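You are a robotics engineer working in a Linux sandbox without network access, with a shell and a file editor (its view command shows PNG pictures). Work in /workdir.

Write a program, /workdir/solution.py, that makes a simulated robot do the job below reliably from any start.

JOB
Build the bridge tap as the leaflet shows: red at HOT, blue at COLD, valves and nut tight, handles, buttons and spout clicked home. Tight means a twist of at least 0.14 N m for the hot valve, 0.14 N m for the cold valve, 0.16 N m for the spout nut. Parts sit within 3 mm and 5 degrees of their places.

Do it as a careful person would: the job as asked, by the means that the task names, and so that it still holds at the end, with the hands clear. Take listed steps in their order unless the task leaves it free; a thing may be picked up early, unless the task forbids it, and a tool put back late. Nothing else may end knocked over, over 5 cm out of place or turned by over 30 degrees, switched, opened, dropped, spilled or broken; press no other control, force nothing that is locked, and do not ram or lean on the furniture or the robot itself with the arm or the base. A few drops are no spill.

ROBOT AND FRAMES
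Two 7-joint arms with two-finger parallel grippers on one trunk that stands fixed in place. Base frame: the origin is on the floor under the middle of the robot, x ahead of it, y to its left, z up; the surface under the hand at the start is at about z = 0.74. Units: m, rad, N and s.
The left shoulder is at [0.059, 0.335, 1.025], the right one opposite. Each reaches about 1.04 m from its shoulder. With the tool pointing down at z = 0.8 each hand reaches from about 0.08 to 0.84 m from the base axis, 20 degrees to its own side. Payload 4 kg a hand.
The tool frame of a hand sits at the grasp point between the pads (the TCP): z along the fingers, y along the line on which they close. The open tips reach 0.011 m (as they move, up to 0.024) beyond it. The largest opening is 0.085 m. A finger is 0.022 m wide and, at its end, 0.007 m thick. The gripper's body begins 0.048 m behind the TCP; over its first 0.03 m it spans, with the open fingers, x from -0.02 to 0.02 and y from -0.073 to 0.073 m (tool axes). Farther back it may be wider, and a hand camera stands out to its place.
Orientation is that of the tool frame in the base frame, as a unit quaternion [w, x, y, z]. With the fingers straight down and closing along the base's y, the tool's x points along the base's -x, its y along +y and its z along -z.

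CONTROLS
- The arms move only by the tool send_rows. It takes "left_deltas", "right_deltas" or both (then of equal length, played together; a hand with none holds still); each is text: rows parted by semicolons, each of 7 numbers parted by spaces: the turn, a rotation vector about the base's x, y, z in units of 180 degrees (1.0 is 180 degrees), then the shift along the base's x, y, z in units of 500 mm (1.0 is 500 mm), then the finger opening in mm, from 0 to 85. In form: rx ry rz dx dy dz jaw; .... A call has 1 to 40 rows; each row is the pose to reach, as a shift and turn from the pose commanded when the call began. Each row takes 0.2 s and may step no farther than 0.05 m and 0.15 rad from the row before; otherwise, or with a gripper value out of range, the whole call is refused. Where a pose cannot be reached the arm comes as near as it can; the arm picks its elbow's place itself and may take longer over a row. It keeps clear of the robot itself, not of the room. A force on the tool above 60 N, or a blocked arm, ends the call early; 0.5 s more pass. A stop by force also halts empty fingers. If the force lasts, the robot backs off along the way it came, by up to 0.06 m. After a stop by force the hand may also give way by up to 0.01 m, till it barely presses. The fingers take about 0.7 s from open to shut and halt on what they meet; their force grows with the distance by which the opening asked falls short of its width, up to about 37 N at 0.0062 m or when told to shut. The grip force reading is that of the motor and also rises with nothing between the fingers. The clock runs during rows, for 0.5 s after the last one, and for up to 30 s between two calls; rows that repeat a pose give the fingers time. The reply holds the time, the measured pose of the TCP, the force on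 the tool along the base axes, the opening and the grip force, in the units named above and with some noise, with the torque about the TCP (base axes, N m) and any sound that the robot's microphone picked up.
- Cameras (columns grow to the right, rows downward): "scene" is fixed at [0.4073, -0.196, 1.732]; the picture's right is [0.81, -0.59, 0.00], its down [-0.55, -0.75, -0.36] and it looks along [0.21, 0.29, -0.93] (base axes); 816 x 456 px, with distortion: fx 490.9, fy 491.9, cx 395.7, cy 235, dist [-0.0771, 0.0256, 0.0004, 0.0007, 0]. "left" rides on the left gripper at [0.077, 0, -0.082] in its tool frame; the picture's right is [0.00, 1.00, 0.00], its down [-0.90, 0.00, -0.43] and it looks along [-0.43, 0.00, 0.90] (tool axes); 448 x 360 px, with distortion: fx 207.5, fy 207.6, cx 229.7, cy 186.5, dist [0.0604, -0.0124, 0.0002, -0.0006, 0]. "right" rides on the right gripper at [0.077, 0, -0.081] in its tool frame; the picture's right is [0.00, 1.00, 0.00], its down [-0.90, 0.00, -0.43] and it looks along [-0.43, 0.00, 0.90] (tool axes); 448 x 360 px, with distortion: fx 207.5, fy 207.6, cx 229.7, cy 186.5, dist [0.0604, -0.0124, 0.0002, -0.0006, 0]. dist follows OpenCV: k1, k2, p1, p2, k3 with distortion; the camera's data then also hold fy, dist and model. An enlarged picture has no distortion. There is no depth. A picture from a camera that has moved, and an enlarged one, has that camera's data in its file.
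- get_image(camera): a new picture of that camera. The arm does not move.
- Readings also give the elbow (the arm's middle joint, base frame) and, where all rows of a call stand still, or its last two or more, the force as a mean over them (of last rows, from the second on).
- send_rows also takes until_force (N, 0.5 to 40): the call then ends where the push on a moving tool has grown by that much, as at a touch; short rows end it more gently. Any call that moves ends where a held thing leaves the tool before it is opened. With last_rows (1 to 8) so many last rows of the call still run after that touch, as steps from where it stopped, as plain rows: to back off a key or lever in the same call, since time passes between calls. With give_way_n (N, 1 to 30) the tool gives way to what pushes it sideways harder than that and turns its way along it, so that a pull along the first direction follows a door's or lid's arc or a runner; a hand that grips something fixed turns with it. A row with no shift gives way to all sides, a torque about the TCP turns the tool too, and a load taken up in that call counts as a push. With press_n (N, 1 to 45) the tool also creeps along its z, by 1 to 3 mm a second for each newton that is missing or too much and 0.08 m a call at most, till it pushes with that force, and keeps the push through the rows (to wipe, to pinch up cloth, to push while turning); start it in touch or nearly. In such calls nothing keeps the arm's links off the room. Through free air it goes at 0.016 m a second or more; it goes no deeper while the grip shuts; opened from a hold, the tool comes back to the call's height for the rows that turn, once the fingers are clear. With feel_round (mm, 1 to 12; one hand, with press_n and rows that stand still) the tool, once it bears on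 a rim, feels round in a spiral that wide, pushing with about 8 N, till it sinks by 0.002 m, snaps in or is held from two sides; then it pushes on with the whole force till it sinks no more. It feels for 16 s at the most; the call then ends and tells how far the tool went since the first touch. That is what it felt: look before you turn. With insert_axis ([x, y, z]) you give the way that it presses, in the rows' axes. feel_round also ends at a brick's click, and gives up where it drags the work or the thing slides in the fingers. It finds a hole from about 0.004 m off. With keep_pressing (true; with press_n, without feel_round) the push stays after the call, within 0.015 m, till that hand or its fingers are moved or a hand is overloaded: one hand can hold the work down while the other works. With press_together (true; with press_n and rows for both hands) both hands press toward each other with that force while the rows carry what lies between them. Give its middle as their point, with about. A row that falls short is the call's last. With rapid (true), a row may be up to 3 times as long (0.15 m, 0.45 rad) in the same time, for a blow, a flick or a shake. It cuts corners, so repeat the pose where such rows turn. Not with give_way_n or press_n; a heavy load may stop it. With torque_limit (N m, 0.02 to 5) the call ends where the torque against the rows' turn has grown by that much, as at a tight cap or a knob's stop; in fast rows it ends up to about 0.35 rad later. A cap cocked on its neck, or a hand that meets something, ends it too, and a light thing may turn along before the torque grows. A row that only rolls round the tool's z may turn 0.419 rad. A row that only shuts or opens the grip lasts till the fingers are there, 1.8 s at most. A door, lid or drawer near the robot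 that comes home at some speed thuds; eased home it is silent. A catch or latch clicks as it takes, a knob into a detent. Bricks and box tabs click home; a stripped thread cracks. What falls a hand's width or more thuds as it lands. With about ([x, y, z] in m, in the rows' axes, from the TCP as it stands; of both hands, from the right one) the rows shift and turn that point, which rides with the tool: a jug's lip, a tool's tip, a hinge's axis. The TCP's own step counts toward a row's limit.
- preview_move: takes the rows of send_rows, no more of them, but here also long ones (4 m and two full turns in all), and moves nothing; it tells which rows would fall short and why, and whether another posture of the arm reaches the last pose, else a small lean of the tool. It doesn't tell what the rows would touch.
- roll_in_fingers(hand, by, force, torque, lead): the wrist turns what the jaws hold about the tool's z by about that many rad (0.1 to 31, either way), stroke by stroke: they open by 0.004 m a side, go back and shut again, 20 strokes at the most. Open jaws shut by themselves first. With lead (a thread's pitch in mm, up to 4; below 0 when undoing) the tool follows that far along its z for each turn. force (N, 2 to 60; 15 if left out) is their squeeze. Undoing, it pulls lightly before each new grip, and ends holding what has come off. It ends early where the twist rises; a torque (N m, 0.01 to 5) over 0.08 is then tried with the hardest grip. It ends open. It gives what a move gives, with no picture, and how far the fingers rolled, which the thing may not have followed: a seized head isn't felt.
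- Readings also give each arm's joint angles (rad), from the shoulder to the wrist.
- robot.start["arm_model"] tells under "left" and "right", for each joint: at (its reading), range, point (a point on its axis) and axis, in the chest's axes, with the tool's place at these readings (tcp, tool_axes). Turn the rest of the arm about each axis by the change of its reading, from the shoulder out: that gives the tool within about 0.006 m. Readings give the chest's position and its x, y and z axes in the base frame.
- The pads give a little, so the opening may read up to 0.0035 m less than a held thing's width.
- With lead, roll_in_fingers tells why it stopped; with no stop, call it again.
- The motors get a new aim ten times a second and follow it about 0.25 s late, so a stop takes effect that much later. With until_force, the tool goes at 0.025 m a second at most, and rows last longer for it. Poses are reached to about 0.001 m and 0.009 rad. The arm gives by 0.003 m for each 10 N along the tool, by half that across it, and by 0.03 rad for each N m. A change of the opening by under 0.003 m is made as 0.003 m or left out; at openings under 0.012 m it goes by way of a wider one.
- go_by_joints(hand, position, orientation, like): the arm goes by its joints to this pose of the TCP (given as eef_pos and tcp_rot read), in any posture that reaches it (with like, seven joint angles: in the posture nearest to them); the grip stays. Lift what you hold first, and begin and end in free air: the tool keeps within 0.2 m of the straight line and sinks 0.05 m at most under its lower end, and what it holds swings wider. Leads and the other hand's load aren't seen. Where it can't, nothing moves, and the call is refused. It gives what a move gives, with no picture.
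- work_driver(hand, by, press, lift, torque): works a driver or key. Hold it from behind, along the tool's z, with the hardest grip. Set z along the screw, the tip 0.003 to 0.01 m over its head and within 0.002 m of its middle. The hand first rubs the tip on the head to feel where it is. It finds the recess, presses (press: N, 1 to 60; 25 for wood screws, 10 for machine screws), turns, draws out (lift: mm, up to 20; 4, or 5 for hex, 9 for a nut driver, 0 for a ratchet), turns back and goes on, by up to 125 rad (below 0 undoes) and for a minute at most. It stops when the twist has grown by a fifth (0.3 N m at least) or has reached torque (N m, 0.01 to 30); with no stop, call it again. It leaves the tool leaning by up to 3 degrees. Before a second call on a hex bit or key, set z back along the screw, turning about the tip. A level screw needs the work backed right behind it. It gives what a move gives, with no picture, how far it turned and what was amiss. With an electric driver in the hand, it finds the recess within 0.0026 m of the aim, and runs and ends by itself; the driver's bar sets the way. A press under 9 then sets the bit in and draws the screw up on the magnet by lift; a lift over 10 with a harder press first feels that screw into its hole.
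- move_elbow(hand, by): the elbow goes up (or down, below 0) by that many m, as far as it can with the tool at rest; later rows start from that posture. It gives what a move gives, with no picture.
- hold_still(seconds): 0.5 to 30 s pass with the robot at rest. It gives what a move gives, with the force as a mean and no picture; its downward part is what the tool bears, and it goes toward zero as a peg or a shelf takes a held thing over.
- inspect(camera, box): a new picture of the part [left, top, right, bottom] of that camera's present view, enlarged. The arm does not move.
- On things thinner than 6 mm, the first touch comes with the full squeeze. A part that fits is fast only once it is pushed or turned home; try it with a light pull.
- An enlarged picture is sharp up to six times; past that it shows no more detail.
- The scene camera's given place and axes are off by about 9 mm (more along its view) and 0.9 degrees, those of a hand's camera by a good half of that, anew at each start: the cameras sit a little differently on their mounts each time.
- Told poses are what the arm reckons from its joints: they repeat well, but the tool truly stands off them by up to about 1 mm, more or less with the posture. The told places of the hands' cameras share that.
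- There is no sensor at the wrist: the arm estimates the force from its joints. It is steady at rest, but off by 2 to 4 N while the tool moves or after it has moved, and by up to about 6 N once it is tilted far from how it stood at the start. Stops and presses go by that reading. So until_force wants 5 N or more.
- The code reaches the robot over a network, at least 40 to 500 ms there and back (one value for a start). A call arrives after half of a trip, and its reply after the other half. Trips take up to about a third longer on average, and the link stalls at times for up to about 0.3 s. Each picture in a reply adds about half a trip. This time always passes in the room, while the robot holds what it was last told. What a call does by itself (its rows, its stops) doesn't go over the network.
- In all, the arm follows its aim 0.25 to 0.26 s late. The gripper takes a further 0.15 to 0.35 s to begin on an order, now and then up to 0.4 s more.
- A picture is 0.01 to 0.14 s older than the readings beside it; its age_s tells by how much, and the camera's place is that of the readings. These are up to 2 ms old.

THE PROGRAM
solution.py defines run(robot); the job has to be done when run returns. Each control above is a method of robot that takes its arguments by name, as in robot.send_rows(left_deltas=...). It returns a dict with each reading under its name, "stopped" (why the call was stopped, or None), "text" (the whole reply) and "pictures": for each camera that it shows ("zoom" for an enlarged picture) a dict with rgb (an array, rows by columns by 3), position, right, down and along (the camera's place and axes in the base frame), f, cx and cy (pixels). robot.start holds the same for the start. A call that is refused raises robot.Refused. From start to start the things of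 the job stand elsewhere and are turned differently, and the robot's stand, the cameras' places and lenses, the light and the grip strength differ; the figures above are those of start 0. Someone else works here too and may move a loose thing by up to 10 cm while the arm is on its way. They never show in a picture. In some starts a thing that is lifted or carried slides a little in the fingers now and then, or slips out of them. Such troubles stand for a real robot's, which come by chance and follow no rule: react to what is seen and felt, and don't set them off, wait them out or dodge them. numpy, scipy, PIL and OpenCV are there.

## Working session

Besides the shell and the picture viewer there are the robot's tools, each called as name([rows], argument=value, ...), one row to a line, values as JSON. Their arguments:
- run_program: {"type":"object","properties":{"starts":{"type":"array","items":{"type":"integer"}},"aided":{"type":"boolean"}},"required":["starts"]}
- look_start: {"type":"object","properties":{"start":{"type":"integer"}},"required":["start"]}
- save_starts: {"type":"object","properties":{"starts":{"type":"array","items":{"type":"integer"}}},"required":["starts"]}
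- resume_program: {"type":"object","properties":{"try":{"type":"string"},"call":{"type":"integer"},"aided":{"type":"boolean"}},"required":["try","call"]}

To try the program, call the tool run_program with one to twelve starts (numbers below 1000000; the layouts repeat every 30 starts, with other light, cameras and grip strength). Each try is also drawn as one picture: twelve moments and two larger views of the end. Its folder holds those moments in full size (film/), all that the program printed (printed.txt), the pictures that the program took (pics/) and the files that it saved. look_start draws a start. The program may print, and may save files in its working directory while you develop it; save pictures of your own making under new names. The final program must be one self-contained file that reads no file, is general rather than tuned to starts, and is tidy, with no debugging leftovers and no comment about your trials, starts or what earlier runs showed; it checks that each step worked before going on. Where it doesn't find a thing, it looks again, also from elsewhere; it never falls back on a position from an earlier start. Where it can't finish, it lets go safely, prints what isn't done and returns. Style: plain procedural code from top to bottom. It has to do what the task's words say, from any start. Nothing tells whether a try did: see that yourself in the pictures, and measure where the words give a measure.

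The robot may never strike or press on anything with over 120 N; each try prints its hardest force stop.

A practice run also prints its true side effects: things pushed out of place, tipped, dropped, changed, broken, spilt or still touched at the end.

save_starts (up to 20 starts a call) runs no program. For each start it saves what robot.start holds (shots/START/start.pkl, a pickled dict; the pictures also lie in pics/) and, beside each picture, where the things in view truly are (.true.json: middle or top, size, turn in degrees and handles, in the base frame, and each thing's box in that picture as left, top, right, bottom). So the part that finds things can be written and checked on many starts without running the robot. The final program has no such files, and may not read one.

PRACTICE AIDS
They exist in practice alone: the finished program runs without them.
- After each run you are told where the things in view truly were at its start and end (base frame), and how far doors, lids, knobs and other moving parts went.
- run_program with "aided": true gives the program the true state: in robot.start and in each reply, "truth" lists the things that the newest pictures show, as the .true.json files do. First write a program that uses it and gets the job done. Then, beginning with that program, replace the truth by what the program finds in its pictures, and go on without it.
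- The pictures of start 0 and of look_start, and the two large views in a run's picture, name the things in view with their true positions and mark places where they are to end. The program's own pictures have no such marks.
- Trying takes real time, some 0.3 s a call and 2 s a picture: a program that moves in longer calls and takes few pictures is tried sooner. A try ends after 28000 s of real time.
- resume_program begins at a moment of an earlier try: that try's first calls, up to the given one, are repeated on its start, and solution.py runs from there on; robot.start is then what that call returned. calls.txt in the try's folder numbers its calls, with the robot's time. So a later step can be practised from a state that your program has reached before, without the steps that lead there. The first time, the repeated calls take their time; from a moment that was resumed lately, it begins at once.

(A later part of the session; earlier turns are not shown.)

```bash
cd /workdir; cat dev/p0_head.py dev/p1_vision.py
```

```text
"""Build the bridge tap as its leaflet shows."""

import cv2
import numpy as np
from scipy.optimize import least_squares
from scipy.spatial.transform import Rotation

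MM = 0.001
UP = np.array([0.0, 0.0, 1.0])
GRAIN = 0.25 * MM
SIGHT_STEPS = np.geomspace(0.9 * MM, 110 * MM, 28)


# ---------------------------------------------------------------- poses

def first(items):
    return items[0]


def unit(v):
    return v / np.maximum(np.linalg.norm(v, axis=-1, keepdims=True), 1e-12)


def turn(vector):
    return Rotation.from_rotvec(vector).as_matrix()


def rotation_vector(matrix):
    return Rotation.from_matrix(matrix).as_rotvec()


def orthonormal(matrix):
    u, _, v = np.linalg.svd(matrix)
    return u @ v


def frame(position=(0, 0, 0), axes=np.eye(3)):
    pose = np.eye(4)
    pose[:3, :3], pose[:3, 3] = axes, position
    return pose


def place(pose, points):
    return np.asarray(points) @ pose[:3, :3].T + pose[:3, 3]


def local(pose, points):
    return (np.asarray(points) - pose[:3, 3]) @ pose[:3, :3]


def shifted(pose, shift):
    return frame(pose[:3, 3] + shift, pose[:3, :3])


def turned(pose, vector, about):
    rotation = turn(vector)
    return frame(about + rotation @ (pose[:3, 3] - about), rotation @ pose[:3, :3])


def swing(a, b):
    """The smallest turn that takes direction a to direction b."""
    cross = np.cross(a, b)
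    return unit(cross) * np.arctan2(np.linalg.norm(cross), np.dot(a, b))


def bearing(v):
    return float(np.arctan2(v[1], v[0]))


def wrap(angle, period=2 * np.pi):
    return (angle + period / 2) % period - period / 2


# ---------------------------------------------------------------- the parts' shapes

def lathe(section, at=(0, 0, 0), axis=UP, rims=True, walls=True, opaque=True):
    """A solid of revolution from its section [(radius, height), ...] in mm, listed anticlockwise."""
    section = np.array(section, float) * MM
    mask = None
    if opaque:
        mask = np.zeros(np.ceil(section.max(0) / GRAIN).astype(int)[::-1] + 4, np.uint8)
        cv2.fillPoly(mask, [np.round(section / GRAIN + [0, 1]).astype(np.int32)], 1)
        mask = cv2.erode(mask, np.ones((3, 3), np.uint8)) > 0
    return {"frame": frame(np.array(at) * MM, turn(swing(UP, unit(np.array(axis, float))))), "mask": mask,
            "rims": [p for p in section if p[0] > 0 and rims], "section": section,
            "walls": [(p, q) for p, q in zip(section, section[1:]) if q[1] > p[1] and p[0] > 0 and walls]}


def rod(radius, start, end, **kind):
    length = np.linalg.norm(np.subtract(end, start))
    return lathe([(0, 0), (radius, 0), (radius, length), (0, length)], start, np.subtract(end, start), **kind)


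def moved(shape, pose):
    return [dict(solid, frame=pose @ solid["frame"]) for solid in shape]


def middle_of(shape):
    """The point of a shape that its best edges lie around: the top of its first solid."""
    return place(shape[0]["frame"], [0, 0, shape[0]["section"][:, 1].max()])


def fingertip(opening):
    """How far the fingertips reach beyond the TCP."""
    return float(np.interp(opening, [0, 0.012, 0.023, 0.042, 0.06, 0.085], [0.0233, 0.0242, 0.0241, 0.0224, 0.019, 0.011]))


def finger_boxes(opening):
    """The pads and links of both fingers as boxes in the tool's axes."""
    inner, tip = opening / 2, fingertip(opening)
    boxes = [np.array([[-0.0115, inner, tip - 0.04], [0.0115, inner + 0.008, tip]]),
             np.array([[-0.009, inner + 0.007, tip - 0.04], [0.009, inner + 0.016, tip - 0.008]]),
             np.array([[-0.02, inner + 0.002, tip - 0.075], [0.02, inner + 0.03, tip - 0.037]])]
    return boxes + [np.sort(box * [1, -1, 1], axis=0) for box in boxes]


def circle(radius, height, count):
    angles = np.linspace(0, 2 * np.pi, count, endpoint=False)
    return np.c_[radius * np.cos(angles), radius * np.sin(angles), np.full(count, height)]


def skin(shape, spacing=6 * MM):
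    """Points spread over a shape's surface."""
    return np.vstack([place(solid["frame"], circle(r, h, int(1 + 2 * np.pi * r / spacing)))
                      for solid in shape for p, q in zip(solid["section"], np.roll(solid["section"], -1, 0))
                      for r, h in np.linspace(p, q, int(1 + np.linalg.norm(q - p) / spacing), endpoint=False)])


ARCH = [(55 - 55 * np.cos(a), 0, 93 + 55 * np.sin(a)) for a in np.linspace(0, np.pi, 13)]
SPOKE = [(0, 0), (3.4, 0), (5.4, 4), (3.9, 18), (0, 18)]
# The first two solids of each shape are round about its upright axis, and show even when it is in its holder.
SHAPES = {
    "valve": [lathe([(0, 34.8), (10.4, 34.8), (10.4, 38), (0, 38)]),
              lathe([(0, 38), (4, 38), (4, 59), (3, 60), (0, 60)]),
              rod(8.7, (0, 0, 0), (0, 0, 20)),
              rod(13, (0, 0, 20), (0, 0, 34.8), rims=False, walls=False)],
    "shroud": [lathe([(4.5, 0), (20.5, 0), (20.5, 18.8), (15, 24), (4.5, 24)])],
    "ring": [lathe([(16.4, 0), (21, 0), (21, 8), (16.4, 8), (15.3, 6.9), (15.3, 1.1)])],
    "nut": [lathe([(16.2, 0), (20.3, 0), (20.3, 16), (10.85, 16), (9.35, 14.5), (9.35, 12.2), (16.2, 12.2)])],
    "handle": [lathe([(5.35, 18.2), (12, 18.2), (12, 26), (6.35, 26), (5.35, 25)]),
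               lathe([(4.3, 0), (12, 0), (12, 18.2), (4.3, 18.2)])]
              + [lathe(SPOKE, (29 * x, 29 * y, 11.7), (-x, -y, 0)) for x, y in ((1, 0), (0, 1), (-1, 0), (0, -1))],
    "button": [lathe([(0, 0), (4.8, 0), (4.8, 6), (11, 6), (11, 14), (9, 16), (0, 16)])],
    "spout": [lathe([(0, 31), (12.5, 31), (12.5, 35), (9, 36.5), (0, 36.5)]),
              rod(9, (0, 0, 36.5), ARCH[0], rims=False),
              rod(8.3, (0, 0, 0), (0, 0, 31)),
              rod(11.5, (110, 0, 70), (110, 0, 90))]
             + [rod(9, a, b, rims=False, opaque=False) for a, b in zip(ARCH, ARCH[1:])],
    "column": [lathe([(9.6, 37), (21, 37), (21, 62), (11.7, 62), (9.6, 60.8)])],
    "boss": [lathe([(8.7, 66), (15, 66), (15, 83), (10.4, 83), (8.7, 82)]),
             rod(21, (0, 0, 60), (0, 0, 66))],
}
SKINS = {kind: skin(shape) for kind, shape in SHAPES.items()}

# ---------------------------------------------------------------- seeing

LEVEL = [0.01, 0.01, 1e-5, 1e-5, 1e-5, 0.1]
FREE = [0.005, 0.005, 0.005, 0.05, 0.05, 0.1]
GOOD_FIT = 0.5


def camera_pose(picture):
    return frame(picture["position"], orthonormal(np.array([picture[k] for k in ("right", "down", "along")], float).T))


def make_view(picture, told, mount, fingers):
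    """An enlarged picture with its camera's told pose, the mount's error, and the tool's pose and opening."""
    rgb = cv2.GaussianBlur(picture["rgb"].astype(np.float32), (0, 0), 0.8)
    view = {"told": told, "f": picture["f"], "middle": np.array([picture["cx"], picture["cy"]]),
            "rgb": rgb, "image": np.sqrt(rgb + 8), "fingers": fingers}
    remount(view, mount)
    return view


def remount(view, mount):
    view["camera"] = view["told"] @ frame(mount[:3], turn(mount[3:]))


def project(view, points):
    q = local(view["camera"], points)
    return q[..., :2] / np.maximum(q[..., 2:], 1e-3) * view["f"] + view["middle"]


def on_plane(view, pixel, z):
    ray = view["camera"][:3, :3] @ np.append((np.asarray(pixel) - view["middle"]) / view["f"], 1)
    return view["camera"][:3, 3] + ray * (z - view["camera"][2, 3]) / min(ray[2], -0.05)


def in_picture(view, uv, margin=3):
    rows, columns = view["image"].shape[:2]
    return np.all((uv > margin) & (uv < [columns - 1 - margin, rows - 1 - margin]), axis=-1)


def sample(image, uv):
    uv = uv.astype(np.float32)
    return cv2.remap(image, uv[..., 0], uv[..., 1], cv2.INTER_LINEAR, borderMode=cv2.BORDER_REPLICATE)


def redness(view, points):
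    """The usual colour at some points: above zero where they are red, below it where they are blue."""
    rgb = sample(view["rgb"], project(view, points)[None])[0]
    return float(np.median((rgb[:, 0] - rgb[:, 2]) / (rgb.sum(1) + 1)))


def edge_maps(view):
    """For each of twelve directions, how well an edge runs across it near each pixel."""
    if "edges" not in view:
        gx = cv2.Sobel(view["image"], cv2.CV_32F, 1, 0, scale=1 / 8)
        gy = cv2.Sobel(view["image"], cv2.CV_32F, 0, 1, scale=1 / 8)
        a, b, power = (gx * gx - gy * gy).sum(-1), 2 * (gx * gy).sum(-1), (gx * gx + gy * gy).sum(-1)
        strength = power / (power + 0.02)
        maps = []
        for angle in np.arange(12) * np.pi / 12:
            match = np.clip((a * np.cos(2 * angle) + b * np.sin(2 * angle)) / (power + 1e-6), 0, 1)
            maps.append(cv2.GaussianBlur((strength * match ** 3).astype(np.float32), (0, 0), 0.8))
        view["edges"] = np.array(maps) - 0.5 * np.mean(maps, axis=0)
    return view["edges"]


def solid_lines(solid, eye, spacing):
    """Points and tangents along the rims and limbs of one solid, seen from eye in its own axes."""
    points, tangents = [], []
    for r, h in solid["rims"]:
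        points.append(circle(r, h, max(12, int(2 * np.pi * r / spacing))))
        tangents.append(points[-1][:, [1, 0, 2]] * [-1 / r, 1 / r, 0])
    for (r0, h0), (r1, h1) in solid["walls"]:
        cosine = (r0 + (r1 - r0) * (eye[2] - h0) / (h1 - h0)) / max(np.hypot(eye[0], eye[1]), 1e-6)
        if abs(cosine) < 1:
            for a in np.arctan2(eye[1], eye[0]) + np.array([1, -1]) * np.arccos(cosine):
                ends = np.array([[r * np.cos(a), r * np.sin(a), h] for r, h in ((r0, h0), (r1, h1))])
                n = max(1, int(0.7 * (h1 - h0) / spacing))
                points.append(ends[0] + ((np.arange(n) + 0.5) / n)[:, None] * (ends[1] - ends[0]))
                tangents.append(np.tile(unit(ends[1] - ends[0]), (n, 1)))
    return points, tangents


def within(solid, points):
    q = local(solid["frame"], points)
    r = (np.hypot(q[..., 0], q[..., 1]) / GRAIN).astype(int)
    h = np.floor(q[..., 2] / GRAIN).astype(int) + 1
    rows, columns = solid["mask"].shape
    return solid["mask"][np.clip(h, 0, rows - 1), np.minimum(r, columns - 1)]


def outline(view, shape, pose, others=(), pixels=4):
    """The visible edge points of a shape and their tangents, in the shape's own axes."""
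    eye = local(pose, view["camera"][:3, 3])
    spacing = pixels * np.linalg.norm(eye) / view["f"]
    points, tangents = [], []
    for solid in shape:
        for p, t in zip(*solid_lines(solid, local(solid["frame"], eye), spacing)):
            points.append(place(solid["frame"], p))
            tangents.append(t @ solid["frame"][:3, :3].T)
    points, tangents = np.vstack(points), np.vstack(tangents)
    rays = points[:, None] + unit(eye - points)[:, None] * SIGHT_STEPS[:, None]
    hidden = np.zeros(len(points), bool)
    for solid in shape:
        if solid["mask"] is not None:
            hidden |= within(solid, rays).any(1)
    rays = place(pose, rays)
    for other, other_pose in others:
        for solid in other:
            if solid["mask"] is not None:
                hidden |= within(solid, local(other_pose, rays)).any(1)
    hidden |= behind_fingers(view, place(pose, points))
    return points[~hidden], tangents[~hidden]


def behind_fingers(view, points):
    tool_pose, opening = view["fingers"]
    eye, q = local(tool_pose, view["camera"][:3, 3]), local(tool_pose, points)
    hidden = np.zeros(len(q), bool)
    for low, high in finger_boxes(opening):
        a, b = (low - eye) / (q - eye + 1e-9), (high - eye) / (q - eye + 1e-9)
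        enter = np.minimum(a, b).max(1)
        hidden |= (enter < np.maximum(a, b).min(1)) & (enter < 1)
    return hidden


def image_normals(view, pose, points, tangents):
    uv = project(view, place(pose, points))
    along = unit(project(view, place(pose, points + 1e-4 * tangents)) - uv)
    return uv, along, along[:, ::-1] * [1, -1]


def shifted_mean(maps, channels, uv, reach):
    """The mean of the maps over the pixels uv, for every shift of up to reach pixels."""
    size = 2 * reach + 1
    total = np.zeros((size, size), np.float32)
    rows, columns = maps[0].shape
    for k, (u, v) in zip(channels, np.round(uv).astype(int) - reach):
        u0, v0, u1, v1 = max(u, 0), max(v, 0), min(u + size, columns), min(v + size, rows)
        if u1 > u0 and v1 > v0:
            total[v0 - v:v1 - v, u0 - u:u1 - u] += maps[k][v0:v1, u0:u1]
    return total / max(len(uv), 40)


def search(view, shape, pose, reach, others=(), level=True):
    """The best score and pose among the shifts of a pose by up to reach pixels."""
    uv, _, across = image_normals(view, pose, *outline(view, shape, pose, others))
    channels = np.round(np.arctan2(across[:, 1], across[:, 0]) * 12 / np.pi).astype(int) % 12
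    score = shifted_mean(edge_maps(view), channels, uv, reach)
    v, u = np.unravel_index(score.argmax(), score.shape)
    middle = place(pose, middle_of(shape))
    pixel = project(view, middle) + [u - reach, v - reach]
    if level:
        moved = on_plane(view, pixel, middle[2])
    else:
        depth = local(view["camera"], middle)[2]
        moved = place(view["camera"], np.append((pixel - view["middle"]) / view["f"], 1) * depth)
    return float(score[v, u]), shifted(pose, moved - middle)


def best_of(view, shape, poses, reach, **options):
    """The best score and pose among the shifts of several poses by up to reach metres."""
    depth = local(view["camera"], place(poses[0], middle_of(shape)))[2]
    pixels = min(int(2 + reach * view["f"] / max(depth, 0.05)), 200)
    return max((search(view, shape, pose, pixels, **options) for pose in poses), key=first)


def scan(view, shape, rests, cell=90):
    """For each cell of a view, the best score and pose of a shape that lies there in one of the rest poses."""
    rows, columns = view["image"].shape[:2]
    found = []
    for pixel in np.mgrid[cell // 2:columns:cell, cell // 2:rows:cell].reshape(2, -1).T:
        middles = [place(rest, middle_of(shape)) for rest in rests]
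        poses = [shifted(rest, on_plane(view, pixel, middle[2]) - middle) for rest, middle in zip(rests, middles)]
        found.append(max((search(view, shape, pose, cell // 2) for pose in poses), key=first))
    return sorted(found, key=first, reverse=True)


def nearest_edges(view, uv, along, across, reach):
    """For each pixel, the offset along its normal to the likeliest edge, and whether there is one."""
    s = np.arange(-reach - 1, reach + 1.01, 0.5)
    line = uv[:, None] + s[:, None] * across[:, None]
    profile = sum(sample(view["image"], line + k * along[:, None]) for k in (-1.5, 0, 1.5)) / 3
    slope = np.linalg.norm(profile[:, 2:] - profile[:, :-2], axis=-1)
    before, at, after, s = slope[:, :-2], slope[:, 1:-1], slope[:, 2:], s[2:-2]
    merit = (at >= after) * (at > before) * np.minimum(at, 0.6) * np.exp(-0.5 * (s / (0.6 * reach)) ** 2)
    pick = np.arange(len(uv)), merit.argmax(1)
    a, b, c = before[pick], at[pick], after[pick]
    return s[pick[1]] + 0.25 * (a - c) / np.minimum(a - 2 * b + c, -1e-6), (merit[pick] > 0) & (b > 0.12)


def fit(view, shape, pose, spread, others=(), prior=None):
    """Refine a pose on the edges; spread says how far it may shift and turn from the prior.

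    Gives the share of the outline that lies on edges, the pose, and the edges matched.
    """
    prior = pose if prior is None else prior
    centre, stiffness = middle_of(shape), np.diag(np.power(spread, -2.0))
    for reach in (6, 4, 3, 2, 2):
        points, tangents = outline(view, shape, pose, others)
        uv, along, across = image_normals(view, pose, points, tangents)
        seen = in_picture(view, uv)
        if seen.sum() < 40:
            return 0.0, pose, None
        points, uv, along, across = points[seen], uv[seen], along[seen], across[seen]
        offset, found = nearest_edges(view, uv, along, across, reach)
        world, middle = place(pose, points), place(pose, centre)
        slope = np.stack([((project(view, world + 1e-5 * d) - uv) * across).sum(1) / 1e-5 for d in np.eye(3)], 1)
        jacobian = np.c_[slope, np.cross(world - middle, slope)]
        weight = found / (1 + (offset / (0.3 * reach)) ** 2) * 40 / len(uv)
        drift = np.r_[place(prior, centre) - middle, rotation_vector(prior[:3, :3] @ pose[:3, :3].T)]
        step = np.linalg.solve(stiffness + jacobian.T * weight @ jacobian,
                               stiffness @ drift + jacobian.T * weight @ offset)
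        pose = shifted(turned(pose, step[3:], middle), step[:3])
    good = found & (np.abs(offset) < 0.9)
    return float(good.mean()), pose, (view, points[good], (uv + offset[:, None] * across)[good], across[good])


def measure(view, shape, poses, reach, others=()):
    """The quality and pose of a thing that lies about as in one of the poses, level unless it is plainly not."""
    pose = best_of(view, shape, poses, reach, others=others)[1]
    level, free = fit(view, shape, pose, LEVEL, others), fit(view, shape, pose, FREE, others)
    return free[:2] if free[0] > level[0] + 0.12 else level[:2]


def spun(pose, angles):
    """A pose, turned about its own axis by each of the angles."""
    return [pose @ frame(axes=turn(angle * UP)) for angle in angles]
```

```bash
cd /workdir; cat dev/p2_motion.py dev/p3_tap.py
```

```text
# ---------------------------------------------------------------- moving and looking

HANDS = ("left", "right")
WRIST = 0.3095
FULL_STRETCH = 0.722
GIVE = 0.7 * MM
EASY_POSTURE = [-0.3, 0.5, -0.6, 1.4, 0.3, 1.4, -0.3]
STILL = np.zeros(3)
STATE = {}


def act(control, **arguments):
    reply = getattr(STATE["robot"], control)(**arguments)
    STATE["readings"].update(reply)
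    return reply


def reading(hand, name):
    return np.array(STATE["readings"][f"{hand}_{name}"])


def tool_pose(hand):
    return frame(reading(hand, "eef_pos"), Rotation.from_quat(np.roll(reading(hand, "tcp_rot"), -1)).as_matrix())


def describe_hand(start, hand):
    """What the program keeps about an arm: its shoulder, its camera, and the pose and opening last asked of it."""
    model, picture = start["arm_model"][hand], start["pictures"][hand]
    chest = frame(start["chest position"], np.array(start["chest axes"]).T)
    tool = frame(start[hand + "_eef_pos"], orthonormal(chest[:3, :3] @ np.array(model["tool_axes"]).T))
    return {"shoulder": place(chest, model["point"][1]), "told mount": np.linalg.inv(tool) @ camera_pose(picture),
            "mount": np.zeros(6), "lens": picture, "aim": tool, "opening": 0.085}


def pointing(azimuth, lean=0.0):
    """Tool axes: fingers down, camera toward the azimuth, tips leaning that way about the closing line."""
    return turn([0, 0, azimuth]) @ turn([0, -lean, 0]) @ np.diag([1.0, -1.0, -1.0])


def heading(pose):
    return bearing(pose[:3, 1]) + np.pi / 2


def outward(hand, point):
    return bearing(point - STATE[hand]["shoulder"])


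def twist(hand, pose):
    """How far the wrist is turned from the middle of its range."""
    return wrap(heading(pose) - outward(hand, pose[:3, 3]))


def backed(pose, distance):
    return shifted(pose, -distance * pose[:3, 2])


def stretch(hand, pose):
    return np.linalg.norm(place(pose, [0, 0, -WRIST]) - STATE[hand]["shoulder"])


def within_reach(hand, pose):
    """The pose, drawn toward the shoulder as far as the arm's length asks."""
    arm = place(pose, [0, 0, -WRIST]) - STATE[hand]["shoulder"]
    span = np.sqrt(max(FULL_STRETCH ** 2 - arm[2] ** 2, 0.01))
    return shifted(pose, -unit(arm * [1, 1, 0]) * max(0, np.hypot(*arm[:2]) - span))


def nearest_hand(point):
    return min(HANDS, key=lambda hand: np.linalg.norm(point - STATE[hand]["shoulder"]) - 0.02 * (hand == STATE["busy"]))


def send(hand, rows, **options):
    """Send rows of (turn, shift, opening), each counted from the hand's aim, and keep track of that aim."""
    arm = STATE[hand]
    text = "; ".join(" ".join(f"{v:.6f}" for v in (*np.divide(spin, np.pi), *np.divide(shift, 0.5), opening / MM))
                     for spin, shift, opening in rows)
    reply = act("send_rows", **{hand + "_deltas": text}, **options)
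    spin, shift, arm["opening"] = rows[-1]
    if "press_n" in options:
        arm["aim"] = shifted(tool_pose(hand), -GIVE * max(reading(hand, "force")[2], 0) * UP)
    elif reply["stopped"]:
        arm["aim"] = tool_pose(hand)
    else:
        arm["aim"] = frame(arm["aim"][:3, 3] + shift, turn(spin) @ arm["aim"][:3, :3])
    return reply


def nudge(hand, shift=STILL, spin=STILL, rows=1, opening=None, **options):
    opening = STATE[hand]["opening"] if opening is None else opening
    return send(hand, [(spin * k / rows, shift * k / rows, opening) for k in range(1, rows + 1)], **options)


def route(hand, start, waypoints, step):
    """Poses a row apart through the waypoints, turning the way that keeps the wrist off its limits."""
    poses = []
    for end in waypoints:
        spin = twist(hand, end) - twist(hand, start) + wrap(outward(hand, end[:3, 3]) - outward(hand, start[:3, 3]))
        tip = rotation_vector(turn(-spin * UP) @ end[:3, :3] @ start[:3, :3].T)
        shift = end[:3, 3] - start[:3, 3]
        count = int(np.ceil(max(np.linalg.norm(shift) / step, np.linalg.norm(spin * UP + tip) / 0.14) - 1e-6))
        poses += [frame(start[:3, 3] + t * shift, turn(t * spin * UP) @ turn(t * tip) @ start[:3, :3])
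                  for t in np.arange(1, count + 1) / max(count, 1)]
        start = end
    return poses + [start]


def go(hand, *waypoints, opening=None, step=0.04):
    """Move through the waypoints in free air; tells whether the arm got there without being stopped."""
    arm = STATE[hand]
    opening = arm["opening"] if opening is None else opening
    poses = route(hand, arm["aim"], waypoints, step)
    for begin in range(0, len(poses), 21):
        aim = arm["aim"]
        rows = [(rotation_vector(p[:3, :3] @ aim[:3, :3].T), p[:3, 3] - aim[:3, 3], opening) for p in poses[begin:begin + 21]]
        if send(hand, rows)["stopped"]:
            return False
    # Each landing scatters a little about the aim, so only a large miss is taken at its word.
    shift, spin = miss(hand, arm["aim"])
    trust = 1 if np.linalg.norm(shift) > 1.8 * MM or np.linalg.norm(spin) > 0.015 else 0.35
    arm["aim"] = frame(arm["aim"][:3, 3] + trust * shift, turn(trust * spin) @ arm["aim"][:3, :3])
    return True


def miss(hand, pose):
    """The shift and turn by which the tool stands off a pose."""
    now = tool_pose(hand)
    return now[:3, 3] - pose[:3, 3], rotation_vector(now[:3, :3] @ pose[:3, :3].T)


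def go_exactly(hand, *waypoints, within=MM, **options):
    """Move slowly through the waypoints, and once or twice more to the last where the tool lands off it."""
    for _ in range(3):
        if not go(hand, *waypoints, step=0.02, **options):
            return False
        waypoints = waypoints[-1:]
        error = np.linalg.norm(miss(hand, waypoints[0])[0])
        if error < within:
            break
    return error < 3 * MM


def press(hand, force, rows=5):
    """Push straight down with a force until the hand sinks no more; tells whether something snapped in."""
    for _ in range(5):
        before = reading(hand, "eef_pos")[2]
        reply = nudge(hand, rows=rows, press_n=force, insert_axis=[0, 0, -1])
        if clicked(reply):
            return True
        if reply["stopped"] or before - reading(hand, "eef_pos")[2] < 0.4 * MM or reading(hand, "force")[2] > 0.8 * force:
            break
        rows = 5
    return False


def clicked(reply):
    return any(sound in str(reply.get("heard")) for sound in ("snap", "click"))


def unload(hand):
    """Take back the push that a press has left in the arm."""
    depth = miss(hand, STATE[hand]["aim"])[0][2]
    if depth > MM:
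        nudge(hand, depth * UP, rows=2)


def look(hand, point, radius):
    """An enlarged view of what lies within a radius of a point."""
    lens, told_mount = STATE[hand]["lens"], STATE[hand]["told mount"]
    q = local(tool_pose(hand) @ told_mount, point)
    ray, size = q[:2] / q[2], np.array(lens["rgb"].shape[1::-1])
    middle = [lens["cx"], lens["cy"]] + lens["f"] * ray * (1 + lens["dist"][0] * min(ray @ ray, 2))
    half = size * np.clip(lens["f"] * radius / q[2] / size[1], 1 / 12, 1 / 2)
    middle = np.clip(middle, half, size - half)
    box = [int(round(v)) for v in (*(middle - half), *(middle + half))]
    picture = act("inspect", camera=hand, box=box)["pictures"]["zoom"]
    tool = frame(reading(hand, "eef_pos"), camera_pose(picture)[:3, :3] @ told_mount[:3, :3].T)
    return make_view(picture, tool @ told_mount, STATE[hand]["mount"], (tool, float(reading(hand, "grip_width"))))


def viewpoint(hand, point, distance, aside=0.0, lean=0.0, above=0.2):
    """A tool pose from which the camera sees a point at a distance, a little above its picture's middle."""
    axes, mount = pointing(outward(hand, point) + aside, lean), STATE[hand]["told mount"]
    return within_reach(hand, frame(point - axes @ place(mount, distance * unit(np.array([0, -above, 1]))), axes))


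def rest_pose(hand):
    return frame(STATE[hand]["shoulder"] * [1, 1.25, 1] + [0.42, 0, -0.02], pointing(0, 0.3))


def unwind(hand):
    """Bring an arm to its rest by its joints, in the posture that leaves them the most room."""
    pose = rest_pose(hand)
    quaternion = np.roll(Rotation.from_matrix(pose[:3, :3]).as_quat(), 1)
    try:
        act("go_by_joints", hand=hand, position=pose[:3, 3].tolist(), orientation=quaternion.tolist(), like=EASY_POSTURE)
        STATE[hand]["aim"] = tool_pose(hand)
    except STATE["robot"].Refused:
        go(hand, pose)


def park(hand):
    if np.linalg.norm(miss(hand, rest_pose(hand))[0]) > 0.03:
        travel(hand, rest_pose(hand), step=0.048)


def use(hand):
    """Make room for one hand."""
    STATE["busy"] = hand
    park(HANDS[hand == "left"])


# ---------------------------------------------------------------- the tap's body and the cameras' mounts

# The tap's axes: the origin lies under the boss, y runs along the bridge, and x points away from the labels.
SPAN = 75 * MM
BOSS_TOP = (0, 0, 83 * MM)
PLATE_TOP = 6 * MM
TABLE = 0.74
BODY = SHAPES["boss"] + moved(SHAPES["column"], frame((0, SPAN, 0))) + moved(SHAPES["column"], frame((0, -SPAN, 0)))
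BODY_SKIN = np.vstack([skin(BODY + [rod(10.5, (0, -54, 48), (0, 54, 48)), rod(21, (0, 0, 36), (0, 0, 60)),
                                    rod(26, (0, 75, 6), (0, 75, 11)), rod(26, (0, -75, 6), (0, -75, 11))]),
                       np.mgrid[-65:66:10, -120:121:10, 6:7].reshape(3, -1).T * MM])
LABEL = np.mgrid[-57:-38:3, -18:19:3, 6:7].reshape(3, -1).T * MM


def adjust(matches, mount, tap, height_spread):
    """The camera mount and body pose that best explain the edges matched in several views."""
    def body(x):
        return frame(tap[:3, 3] + x[6:9], turn(x[9] * UP) @ tap[:3, :3])

    def misfit(x):
        errors = [x[:3] / 0.007, x[3:6] / 0.008, [x[8] / height_spread]]
        for view, points, uv, across in matches:
            remount(view, x[:6])
            errors.append(((project(view, place(body(x), points)) - uv) * across).sum(1) * 3 / np.sqrt(len(uv)))
        return np.concatenate(errors)

    x = least_squares(misfit, np.r_[mount, np.zeros(4)], x_scale=MM).x
    return x[:6], body(x)


def measure_body(hand):
    """Look at the bare body from around; gives the matched edges, the camera's mount and the body's pose."""
    tap, mount, views = STATE["tap"], STATE[hand]["mount"], []
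    top = place(tap, BOSS_TOP)
    sense = np.sign(twist(hand, tool_pose(hand))) or 1
    for aside, lean, distance, above in ((1.5, 0, 0.21, 0.3), (0.7, 0.2, 0.28, 0.1), (-0.1, 0.6, 0.21, 0.1),
                                         (-1.5, 0, 0.21, 0.3), (-0.4, 0.05, 0.2, 0.2)):
        go(hand, viewpoint(hand, top, distance, sense * aside, lean, above))
        views.append(look(hand, top, 0.09))
    for reach, heights in ((0.035, np.arange(-0.024, 0.025, 0.004)), (0.004, [0]), (0.002, [0])):
        matches = []
        for view in views:
            remount(view, mount)
            pose = best_of(view, BODY, [shifted(tap, height * UP) for height in heights], reach)[1]
            quality, _, match = fit(view, BODY, pose, FREE)
            matches += [match] if quality > 0.4 else []
        if len(matches) < 4:
            return None
        mount, tap = adjust(matches, mount, tap, 0.05)
    return matches, mount, tap


def calibrate():
    """Find how both hand cameras really sit, with the body as the gauge."""
    results = {}
    for hand in sorted(HANDS, key=lambda hand: hand != STATE["busy"]):
        use(hand)
        results[hand] = measure_body(hand)
        if not results[hand]:
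            return False
        _, STATE[hand]["mount"], STATE["tap"] = results[hand]
    height = np.mean([tap[2, 3] for _, _, tap in results.values()])
    for hand, (matches, mount, tap) in results.items():
        STATE[hand]["mount"], STATE["tap"] = adjust(matches, mount, shifted(tap, (height - tap[2, 3]) * UP), 1e-5)
    return True


def read_labels(view, pose):
    """Turn the tap's axes to its labels and note which column is HOT; tells whether the labels show."""
    colours = {(angle, y): redness(view, place(spun(pose, [angle])[0], LABEL + [0, y, 0]))
               for angle in (0, np.pi) for y in (SPAN, -SPAN)}
    angle, y = max(colours, key=colours.get)
    STATE["tap"] = spun(pose, [angle])[0]
    STATE["sites"] = {"red": (0, y, 0), "blue": (0, -y, 0), None: (0, 0, 0)}
    return colours[angle, y] > 0.12 and colours[angle, -y] < -0.1
```

```bash
cd /workdir; cat dev/p4_plan.py dev/p5_survey.py
```

```text
# ---------------------------------------------------------------- the parts, and room for the hands

def in_metres(**sizes):
    return {name: np.multiply(size, MM) for name, size in sizes.items()}


# width: between the pads. Above a part's own foot: floor, the lowest that the fingers may go, and sunk, the
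# top of its holder. Its foot above the body's: stored; entry, where it first meets the tap; rest, where it
# comes to lie; seat, where it is home.
KINDS = {
    "valve": in_metres(width=(20, 29), floor=24, sunk=20, stored=2, entry=62, rest=49, seat=42),
    "shroud": in_metres(width=(37, 43), floor=5, sunk=0, stored=0, entry=102, rest=62, seat=62),
    "ring": in_metres(width=(38, 44), floor=1.8, sunk=0, stored=0, entry=83, rest=66, seat=66),
    "nut": in_metres(width=(37, 43), floor=4, sunk=0, stored=0, entry=83, rest=79.5, seat=74),
    "handle": in_metres(width=(20, 26), floor=17.5, sunk=0, stored=0, entry=102, rest=89.5, seat=88),
    "button": in_metres(width=(18, 24), floor=7.8, sunk=6, stored=16, entry=114, rest=109.5, seat=108),
    "spout": in_metres(width=(14, 21), floor=41, sunk=31, stored=0, entry=90, rest=61, seat=59),
}
LEAFLET = [("valve", "red"), ("valve", "blue"), ("shroud", "blue"), ("shroud", "red"), ("ring", None), ("nut", None),
           ("handle", "blue"), ("handle", "red"), ("button", "blue"), ("button", "red"), ("spout", None)]
COLOURED = ("valve", "handle", "button")
SYMMETRY = {"handle": np.pi / 2, "spout": 2 * np.pi}
# The gripper's body, its neck, its camera and the wrist, in the tool's axes.
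HAND_BOXES = [np.array([[-0.02, -0.073, -0.078], [0.02, 0.073, -0.048]]),
              np.array([[-0.042, -0.045, -0.16], [0.042, 0.045, -0.078]]),
              np.array([[0.04, -0.03, -0.125], [0.105, 0.03, -0.066]]),
              np.array([[-0.055, -0.055, -0.36], [0.055, 0.055, -0.16]])]
LEANS = np.r_[0:0.3:0.06, 0.3:1.6:0.1]
AZIMUTHS = np.arange(24) * np.pi / 12


def on_tap(part, height):
    """The pose of a part at its site; the spout reaches out over the labels."""
    foot = STATE["sites"][part["side"]] + KINDS[part["kind"]][height] * UP
    return STATE["tap"] @ frame(foot, turn(np.pi * (part["kind"] == "spout") * UP))


def built_at(side):
    """The shape and pose of what stands at one of the tap's three sites so far, the topmost part first."""
    site, shape = STATE["tap"] @ frame(STATE["sites"][side]), SHAPES["column" if side else "boss"]
    for part in STATE["parts"]:
        if part["fitted"] and part["side"] == side:
            shape = moved(SHAPES[part["kind"]], np.linalg.inv(site) @ on_tap(part, "seat")) + shape
    return shape, site


def holder(kind, pose):
    """The wood round an upright part, where it is of a kind that is kept in a holder."""
    sunk = KINDS[kind]["sunk"] / MM
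    return [([rod(24, (0, 0, -KINDS[kind]["stored"] / MM), (0, 0, sunk))], pose)] if sunk and pose[2, 2] > 0.99 else []


def obstacles(but=None):
    """Points on all that stands on the board."""
    clouds = [place(STATE["tap"], BODY_SKIN)] + STATE["fixtures"]
    for part in STATE["parts"]:
        pose = on_tap(part, "seat") if part["fitted"] else part["pose"]
        if pose is not None and part is not but:
            clouds.append(place(pose, SKINS[part["kind"]]))
    return np.vstack(clouds)


def hand_boxes(opening):
    return np.array(finger_boxes(opening) + HAND_BOXES)


def lowest(pose, boxes):
    return (place(pose, boxes.mean(1))[:, 2] - (boxes[:, 1] - boxes[:, 0]) / 2 @ np.abs(pose[2, :3])).min()


def gap(pose, boxes, points):
    """The smallest distance between the points and boxes that ride with the tool."""
    q = local(pose, points)
    q = q[np.all((q > boxes.min((0, 1)) - 0.02) & (q < boxes.max((0, 1)) + 0.02), axis=1), None]
    return np.linalg.norm(np.maximum(np.maximum(boxes[:, 0] - q, q - boxes[:, 1]), 0), axis=-1).min(initial=0.02)


def travel(hand, pose, opening=None, step=0.04, load=None):
    """Go up, across above whatever stands on the way, and down to a pose."""
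    start, points = STATE[hand]["aim"], obstacles(load)
    boxes = np.vstack([hand_boxes(width) for width in {float(reading(hand, "grip_width")), opening or 0.0}])
    if load:
        cloud = place(load["held"], SKINS[load["kind"]])
        boxes = np.vstack([boxes, [[cloud.min(0), cloud.max(0)]]])
    for height in min(start[2, 3], pose[2, 3]) + np.arange(0, 0.25, 0.012):
        ends = [within_reach(hand, shifted(p, (height - p[2, 3]) * UP)) if p[2, 3] < height else p for p in (start, pose)]
        if all(gap(p, boxes, points) > 0.013 and lowest(p, boxes) > STATE["tap"][2, 3] + 0.013
               for p in ends[:1] + route(hand, ends[0], ends[1:], 0.02)):
            break
    return go(hand, *ends, pose, opening=opening, step=step)


def open_width(kind):
    return KINDS[kind]["width"][1] + 0.012


def grip_frame(kind, azimuth, lean):
    """The tool's pose for holding a part, in the part's axes: the fingers' lowest edge is at its floor."""
    axes = pointing(azimuth, lean)
    ahead = np.interp(lean, [0, 0.6, np.pi / 2], [-0.011, -0.002, 0.005])
    edge = turn(azimuth * UP) @ [ahead, 0, KINDS[kind]["floor"]]
    return frame(edge + 0.011 * axes[:, 0] - fingertip(KINDS[kind]["width"].mean()) * axes[:, 2], axes)


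def standoff(kind, grip):
    """How far the tool has to back away from a grip for the fingers to be well clear of the part."""
    q = local(grip, SKINS[kind])
    return 0.042 - q[(np.abs(q[:, 0]) < 0.02) & (np.abs(q[:, 1]) < 0.04), 2].min()


def strain(hand, pose):
    """How awkward a pose is for an arm, with room to lift from it; infinite where it is out of reach."""
    turned_by, span = abs(twist(hand, pose)), stretch(hand, shifted(pose, 0.03 * UP))
    if span > FULL_STRETCH or turned_by > 2.7:
        return np.inf
    return 0.1 * turned_by + (2 - 2 * abs(pose[2, 2])) * turned_by ** 2 * 0.2 + 2 * max(span - 0.68, 0) + max(turned_by - 2.1, 0)


def crowding(kind, pose, points, ground):
    """How close the open hand comes to anything at a pose; infinite where it would touch."""
    boxes = hand_boxes(open_width(kind))
    bottom = lowest(pose, boxes)
    if bottom < ground + MM or lowest(pose, boxes[2:3]) < ground + 0.008 or lowest(pose, boxes[5:]) < ground + 0.008:
        return np.inf
    points = points[points[:, 2] > bottom]
    room = min(gap(pose, boxes[:6], points), gap(pose, boxes[6:], points) / 4)
    return np.inf if room < 1.5 * MM else 200 * max(0.005 - room, 0)


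def best_delivery(hand, part, grip, points):
    """The least cost, and the turn of the part about its axis, with which the hand can set it in."""
    kind, rest = part["kind"], on_tap(part, "rest")
    spins = np.arange(0, 6, SYMMETRY[kind]) if kind in SYMMETRY else AZIMUTHS
    drop = (KINDS[kind]["entry"] - KINDS[kind]["rest"] - 0.018) * UP
    best = np.inf, 0.0
    for cost, spin in sorted((strain(hand, shifted(pose @ grip, drop)), spin) for spin, pose in zip(spins, spun(rest, spins))):
        if cost < best[0]:
            best = min(best, (cost + crowding(kind, spun(rest, [spin])[0] @ grip, points, STATE["tap"][2, 3]), spin))
    return best


def plan_grasp(part):
    """The hand and the grip that best take a part and bring it to its place, or None."""
    kind, pose, others = part["kind"], part["pose"], obstacles(part)
    own = place(pose, SKINS[kind])
    points, ground = np.vstack([others, own]), min(own[:, 2].min(), STATE["tap"][2, 3])
    options = []
    for lean in LEANS:
        for azimuth in AZIMUTHS:
            grip = grip_frame(kind, azimuth, lean)
            grasp = pose @ grip
            slant = 3 * max(lean, np.arccos(np.clip(-grasp[2, 2], -1, 1))) + 5 * abs(grasp[2, 1])
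            options += [(slant + strain(hand, grasp), hand, grip) for hand in HANDS if abs(grasp[2, 1]) < 0.4]
    best = np.inf, None
    for cost, hand, grip in sorted(options, key=first):
        if cost < best[0]:
            cost += crowding(kind, pose @ grip, points, ground)
        if cost < best[0]:
            best = min(best, (cost + best_delivery(hand, part, grip, others)[0], (hand, grip)), key=first)
    return best[1]


# ---------------------------------------------------------------- finding things

# Where the hands look, in turn, until all is found: the middles of patches of the table within their reach.
PATCHES = [(0.69, 0.18), (0.69, -0.18), (0.56, -0.3), (0.56, 0.3), (0.55, 0), (0.78, 0), (0.72, 0.36), (0.72, -0.36)]


def overlook(point):
    """Bring the nearer hand high over a point; gives the hand and four views of the patch round it."""
    hand = nearest_hand(point)
    use(hand)
    lean = np.interp(np.linalg.norm((point - STATE[hand]["shoulder"])[:2]), [0.45, 0.8], [0.25, 0.65])
    travel(hand, viewpoint(hand, point, 0.33, lean=lean, above=0.1), opening=0.085)
    return hand, [look(hand, point + [x, y, 0], 0.125) for x in (-0.085, 0.085) for y in (-0.1, 0.1)]


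def hints(views, shape, rests, count):
    """The likeliest poses of a shape in several views, with their scores."""
    found = [best_of(view, shape, [pose], 0.004) for view in views for _, pose in scan(view, shape, rests)[:count]]
    return sorted(found, key=first, reverse=True)


def find_tap():
    """Find the body by its boss, its turn by its columns, and its sides by its labels."""
    for x, y in [(0.66, 0)] + PATCHES:
        hand, views = overlook(np.array([x, y, TABLE + 0.06]))
        for _, pose in hints(views, SHAPES["boss"], [frame((0, 0, TABLE + 0.01))], 2)[:4]:
            view = look(hand, place(pose, BOSS_TOP), 0.13)
            poses = [p for height in np.arange(-0.02, 0.021, 0.01)
                     for p in spun(shifted(pose, height * UP), np.arange(0, np.pi, 0.035))]
            quality, pose, _ = fit(view, BODY, best_of(view, BODY, poses, 0.02)[1], FREE)
            if quality > GOOD_FIT and read_labels(view, frame(pose[:3, 3], turn(bearing(pose[:3, 0]) * UP))):
                return True
    return False


def colour_of(view, kind, pose):
    if kind in COLOURED:
        return "red" if redness(view, place(pose, circle(0.008, middle_of(SHAPES[kind])[2], 24))) > 0.05 else "blue"
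    return None


def suits(part, kind, colour):
    return part["kind"] == kind and (kind not in COLOURED or part["side"] == colour)


def stored_pose(kind):
    return frame((0, 0, STATE["tap"][2, 3] + KINDS[kind]["stored"]))


def identify(view, point):
    """The quality, kind and pose of the upright part that best explains what a view shows at a point."""
    results = []
    for kind, rest in ((kind, stored_pose(kind)) for kind in KINDS):
        shape = SHAPES[kind][:2]
        middle = place(rest, middle_of(shape))
        pose = shifted(rest, on_plane(view, project(view, point), middle[2]) - middle)
        quality, pose = measure(view, shape, [pose], 0.016, holder(kind, pose))
        results.append((quality, kind, pose))
    return max(results, key=first)


def find_turn(kind, pose, others=()):
    """Go and look at a cross or a spout whose axis is known; gives the quality and its whole pose."""
    reach = np.linalg.norm(SKINS[kind][:, :2], axis=1).max()
    centre = place(pose, SKINS[kind].mean(0) * UP)
    hand = nearest_hand(centre)
    use(hand)
    travel(hand, viewpoint(hand, centre, 0.13 + 1.6 * reach, lean=0.2 + 5 * reach), opening=0.085)
    view = look(hand, centre, 1.1 * reach + 0.012)
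    return measure(view, SHAPES[kind], spun(pose, np.arange(0, SYMMETRY[kind], 0.04)), 0.01, others)


def survey(point):
    """Note every part still unaccounted for that stands upright in a patch."""
    hand, views = overlook(point)
    wanted = [part for part in STATE["parts"] if part["pose"] is None]
    found = [(score, place(pose, middle_of(SHAPES[kind]))) for kind in {part["kind"] for part in wanted}
             for score, pose in hints(views, SHAPES[kind][:2], [stored_pose(kind)], 3)]
    examined = [place(part["pose"], middle_of(SHAPES[part["kind"]])) for part in STATE["parts"] if part["pose"] is not None]
    sightings = []
    for score, middle in sorted(found, key=first, reverse=True):
        beside_tap = np.any(np.abs(local(STATE["tap"], middle)[:2]) > (0.06, 0.125))
        if score > 0.36 and beside_tap and all(np.linalg.norm((middle - other)[:2]) > 0.024 for other in examined):
            examined.append(middle)
            view = look(hand, middle, 0.04)
            quality, kind, pose = identify(view, middle)
            sightings.append((quality, kind, colour_of(view, kind, pose), pose))
    for quality, kind, colour, pose in sorted(sightings, key=first, reverse=True):
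        takers = [part for part in wanted if part["pose"] is None and suits(part, kind, colour)]
        taken = any(part["pose"] is not None and np.linalg.norm(part["pose"][:2, 3] - pose[:2, 3]) < 0.02 for part in STATE["parts"])
        if quality > GOOD_FIT and takers and not taken:
            takers[0]["pose"] = pose
            STATE["fixtures"] += [place(at, skin(wood)) for wood, at in holder(kind, pose)]
    for part in wanted:
        if part["pose"] is not None and part["kind"] in SYMMETRY:
            quality, pose = find_turn(part["kind"], part["pose"], holder(part["kind"], part["pose"]))
            part["pose"] = pose if quality > 0.4 else None


def find_parts():
    for x, y in PATCHES:
        if any(part["pose"] is None for part in STATE["parts"]):
            survey(np.array([x, y, STATE["tap"][2, 3] + 0.02]))
```

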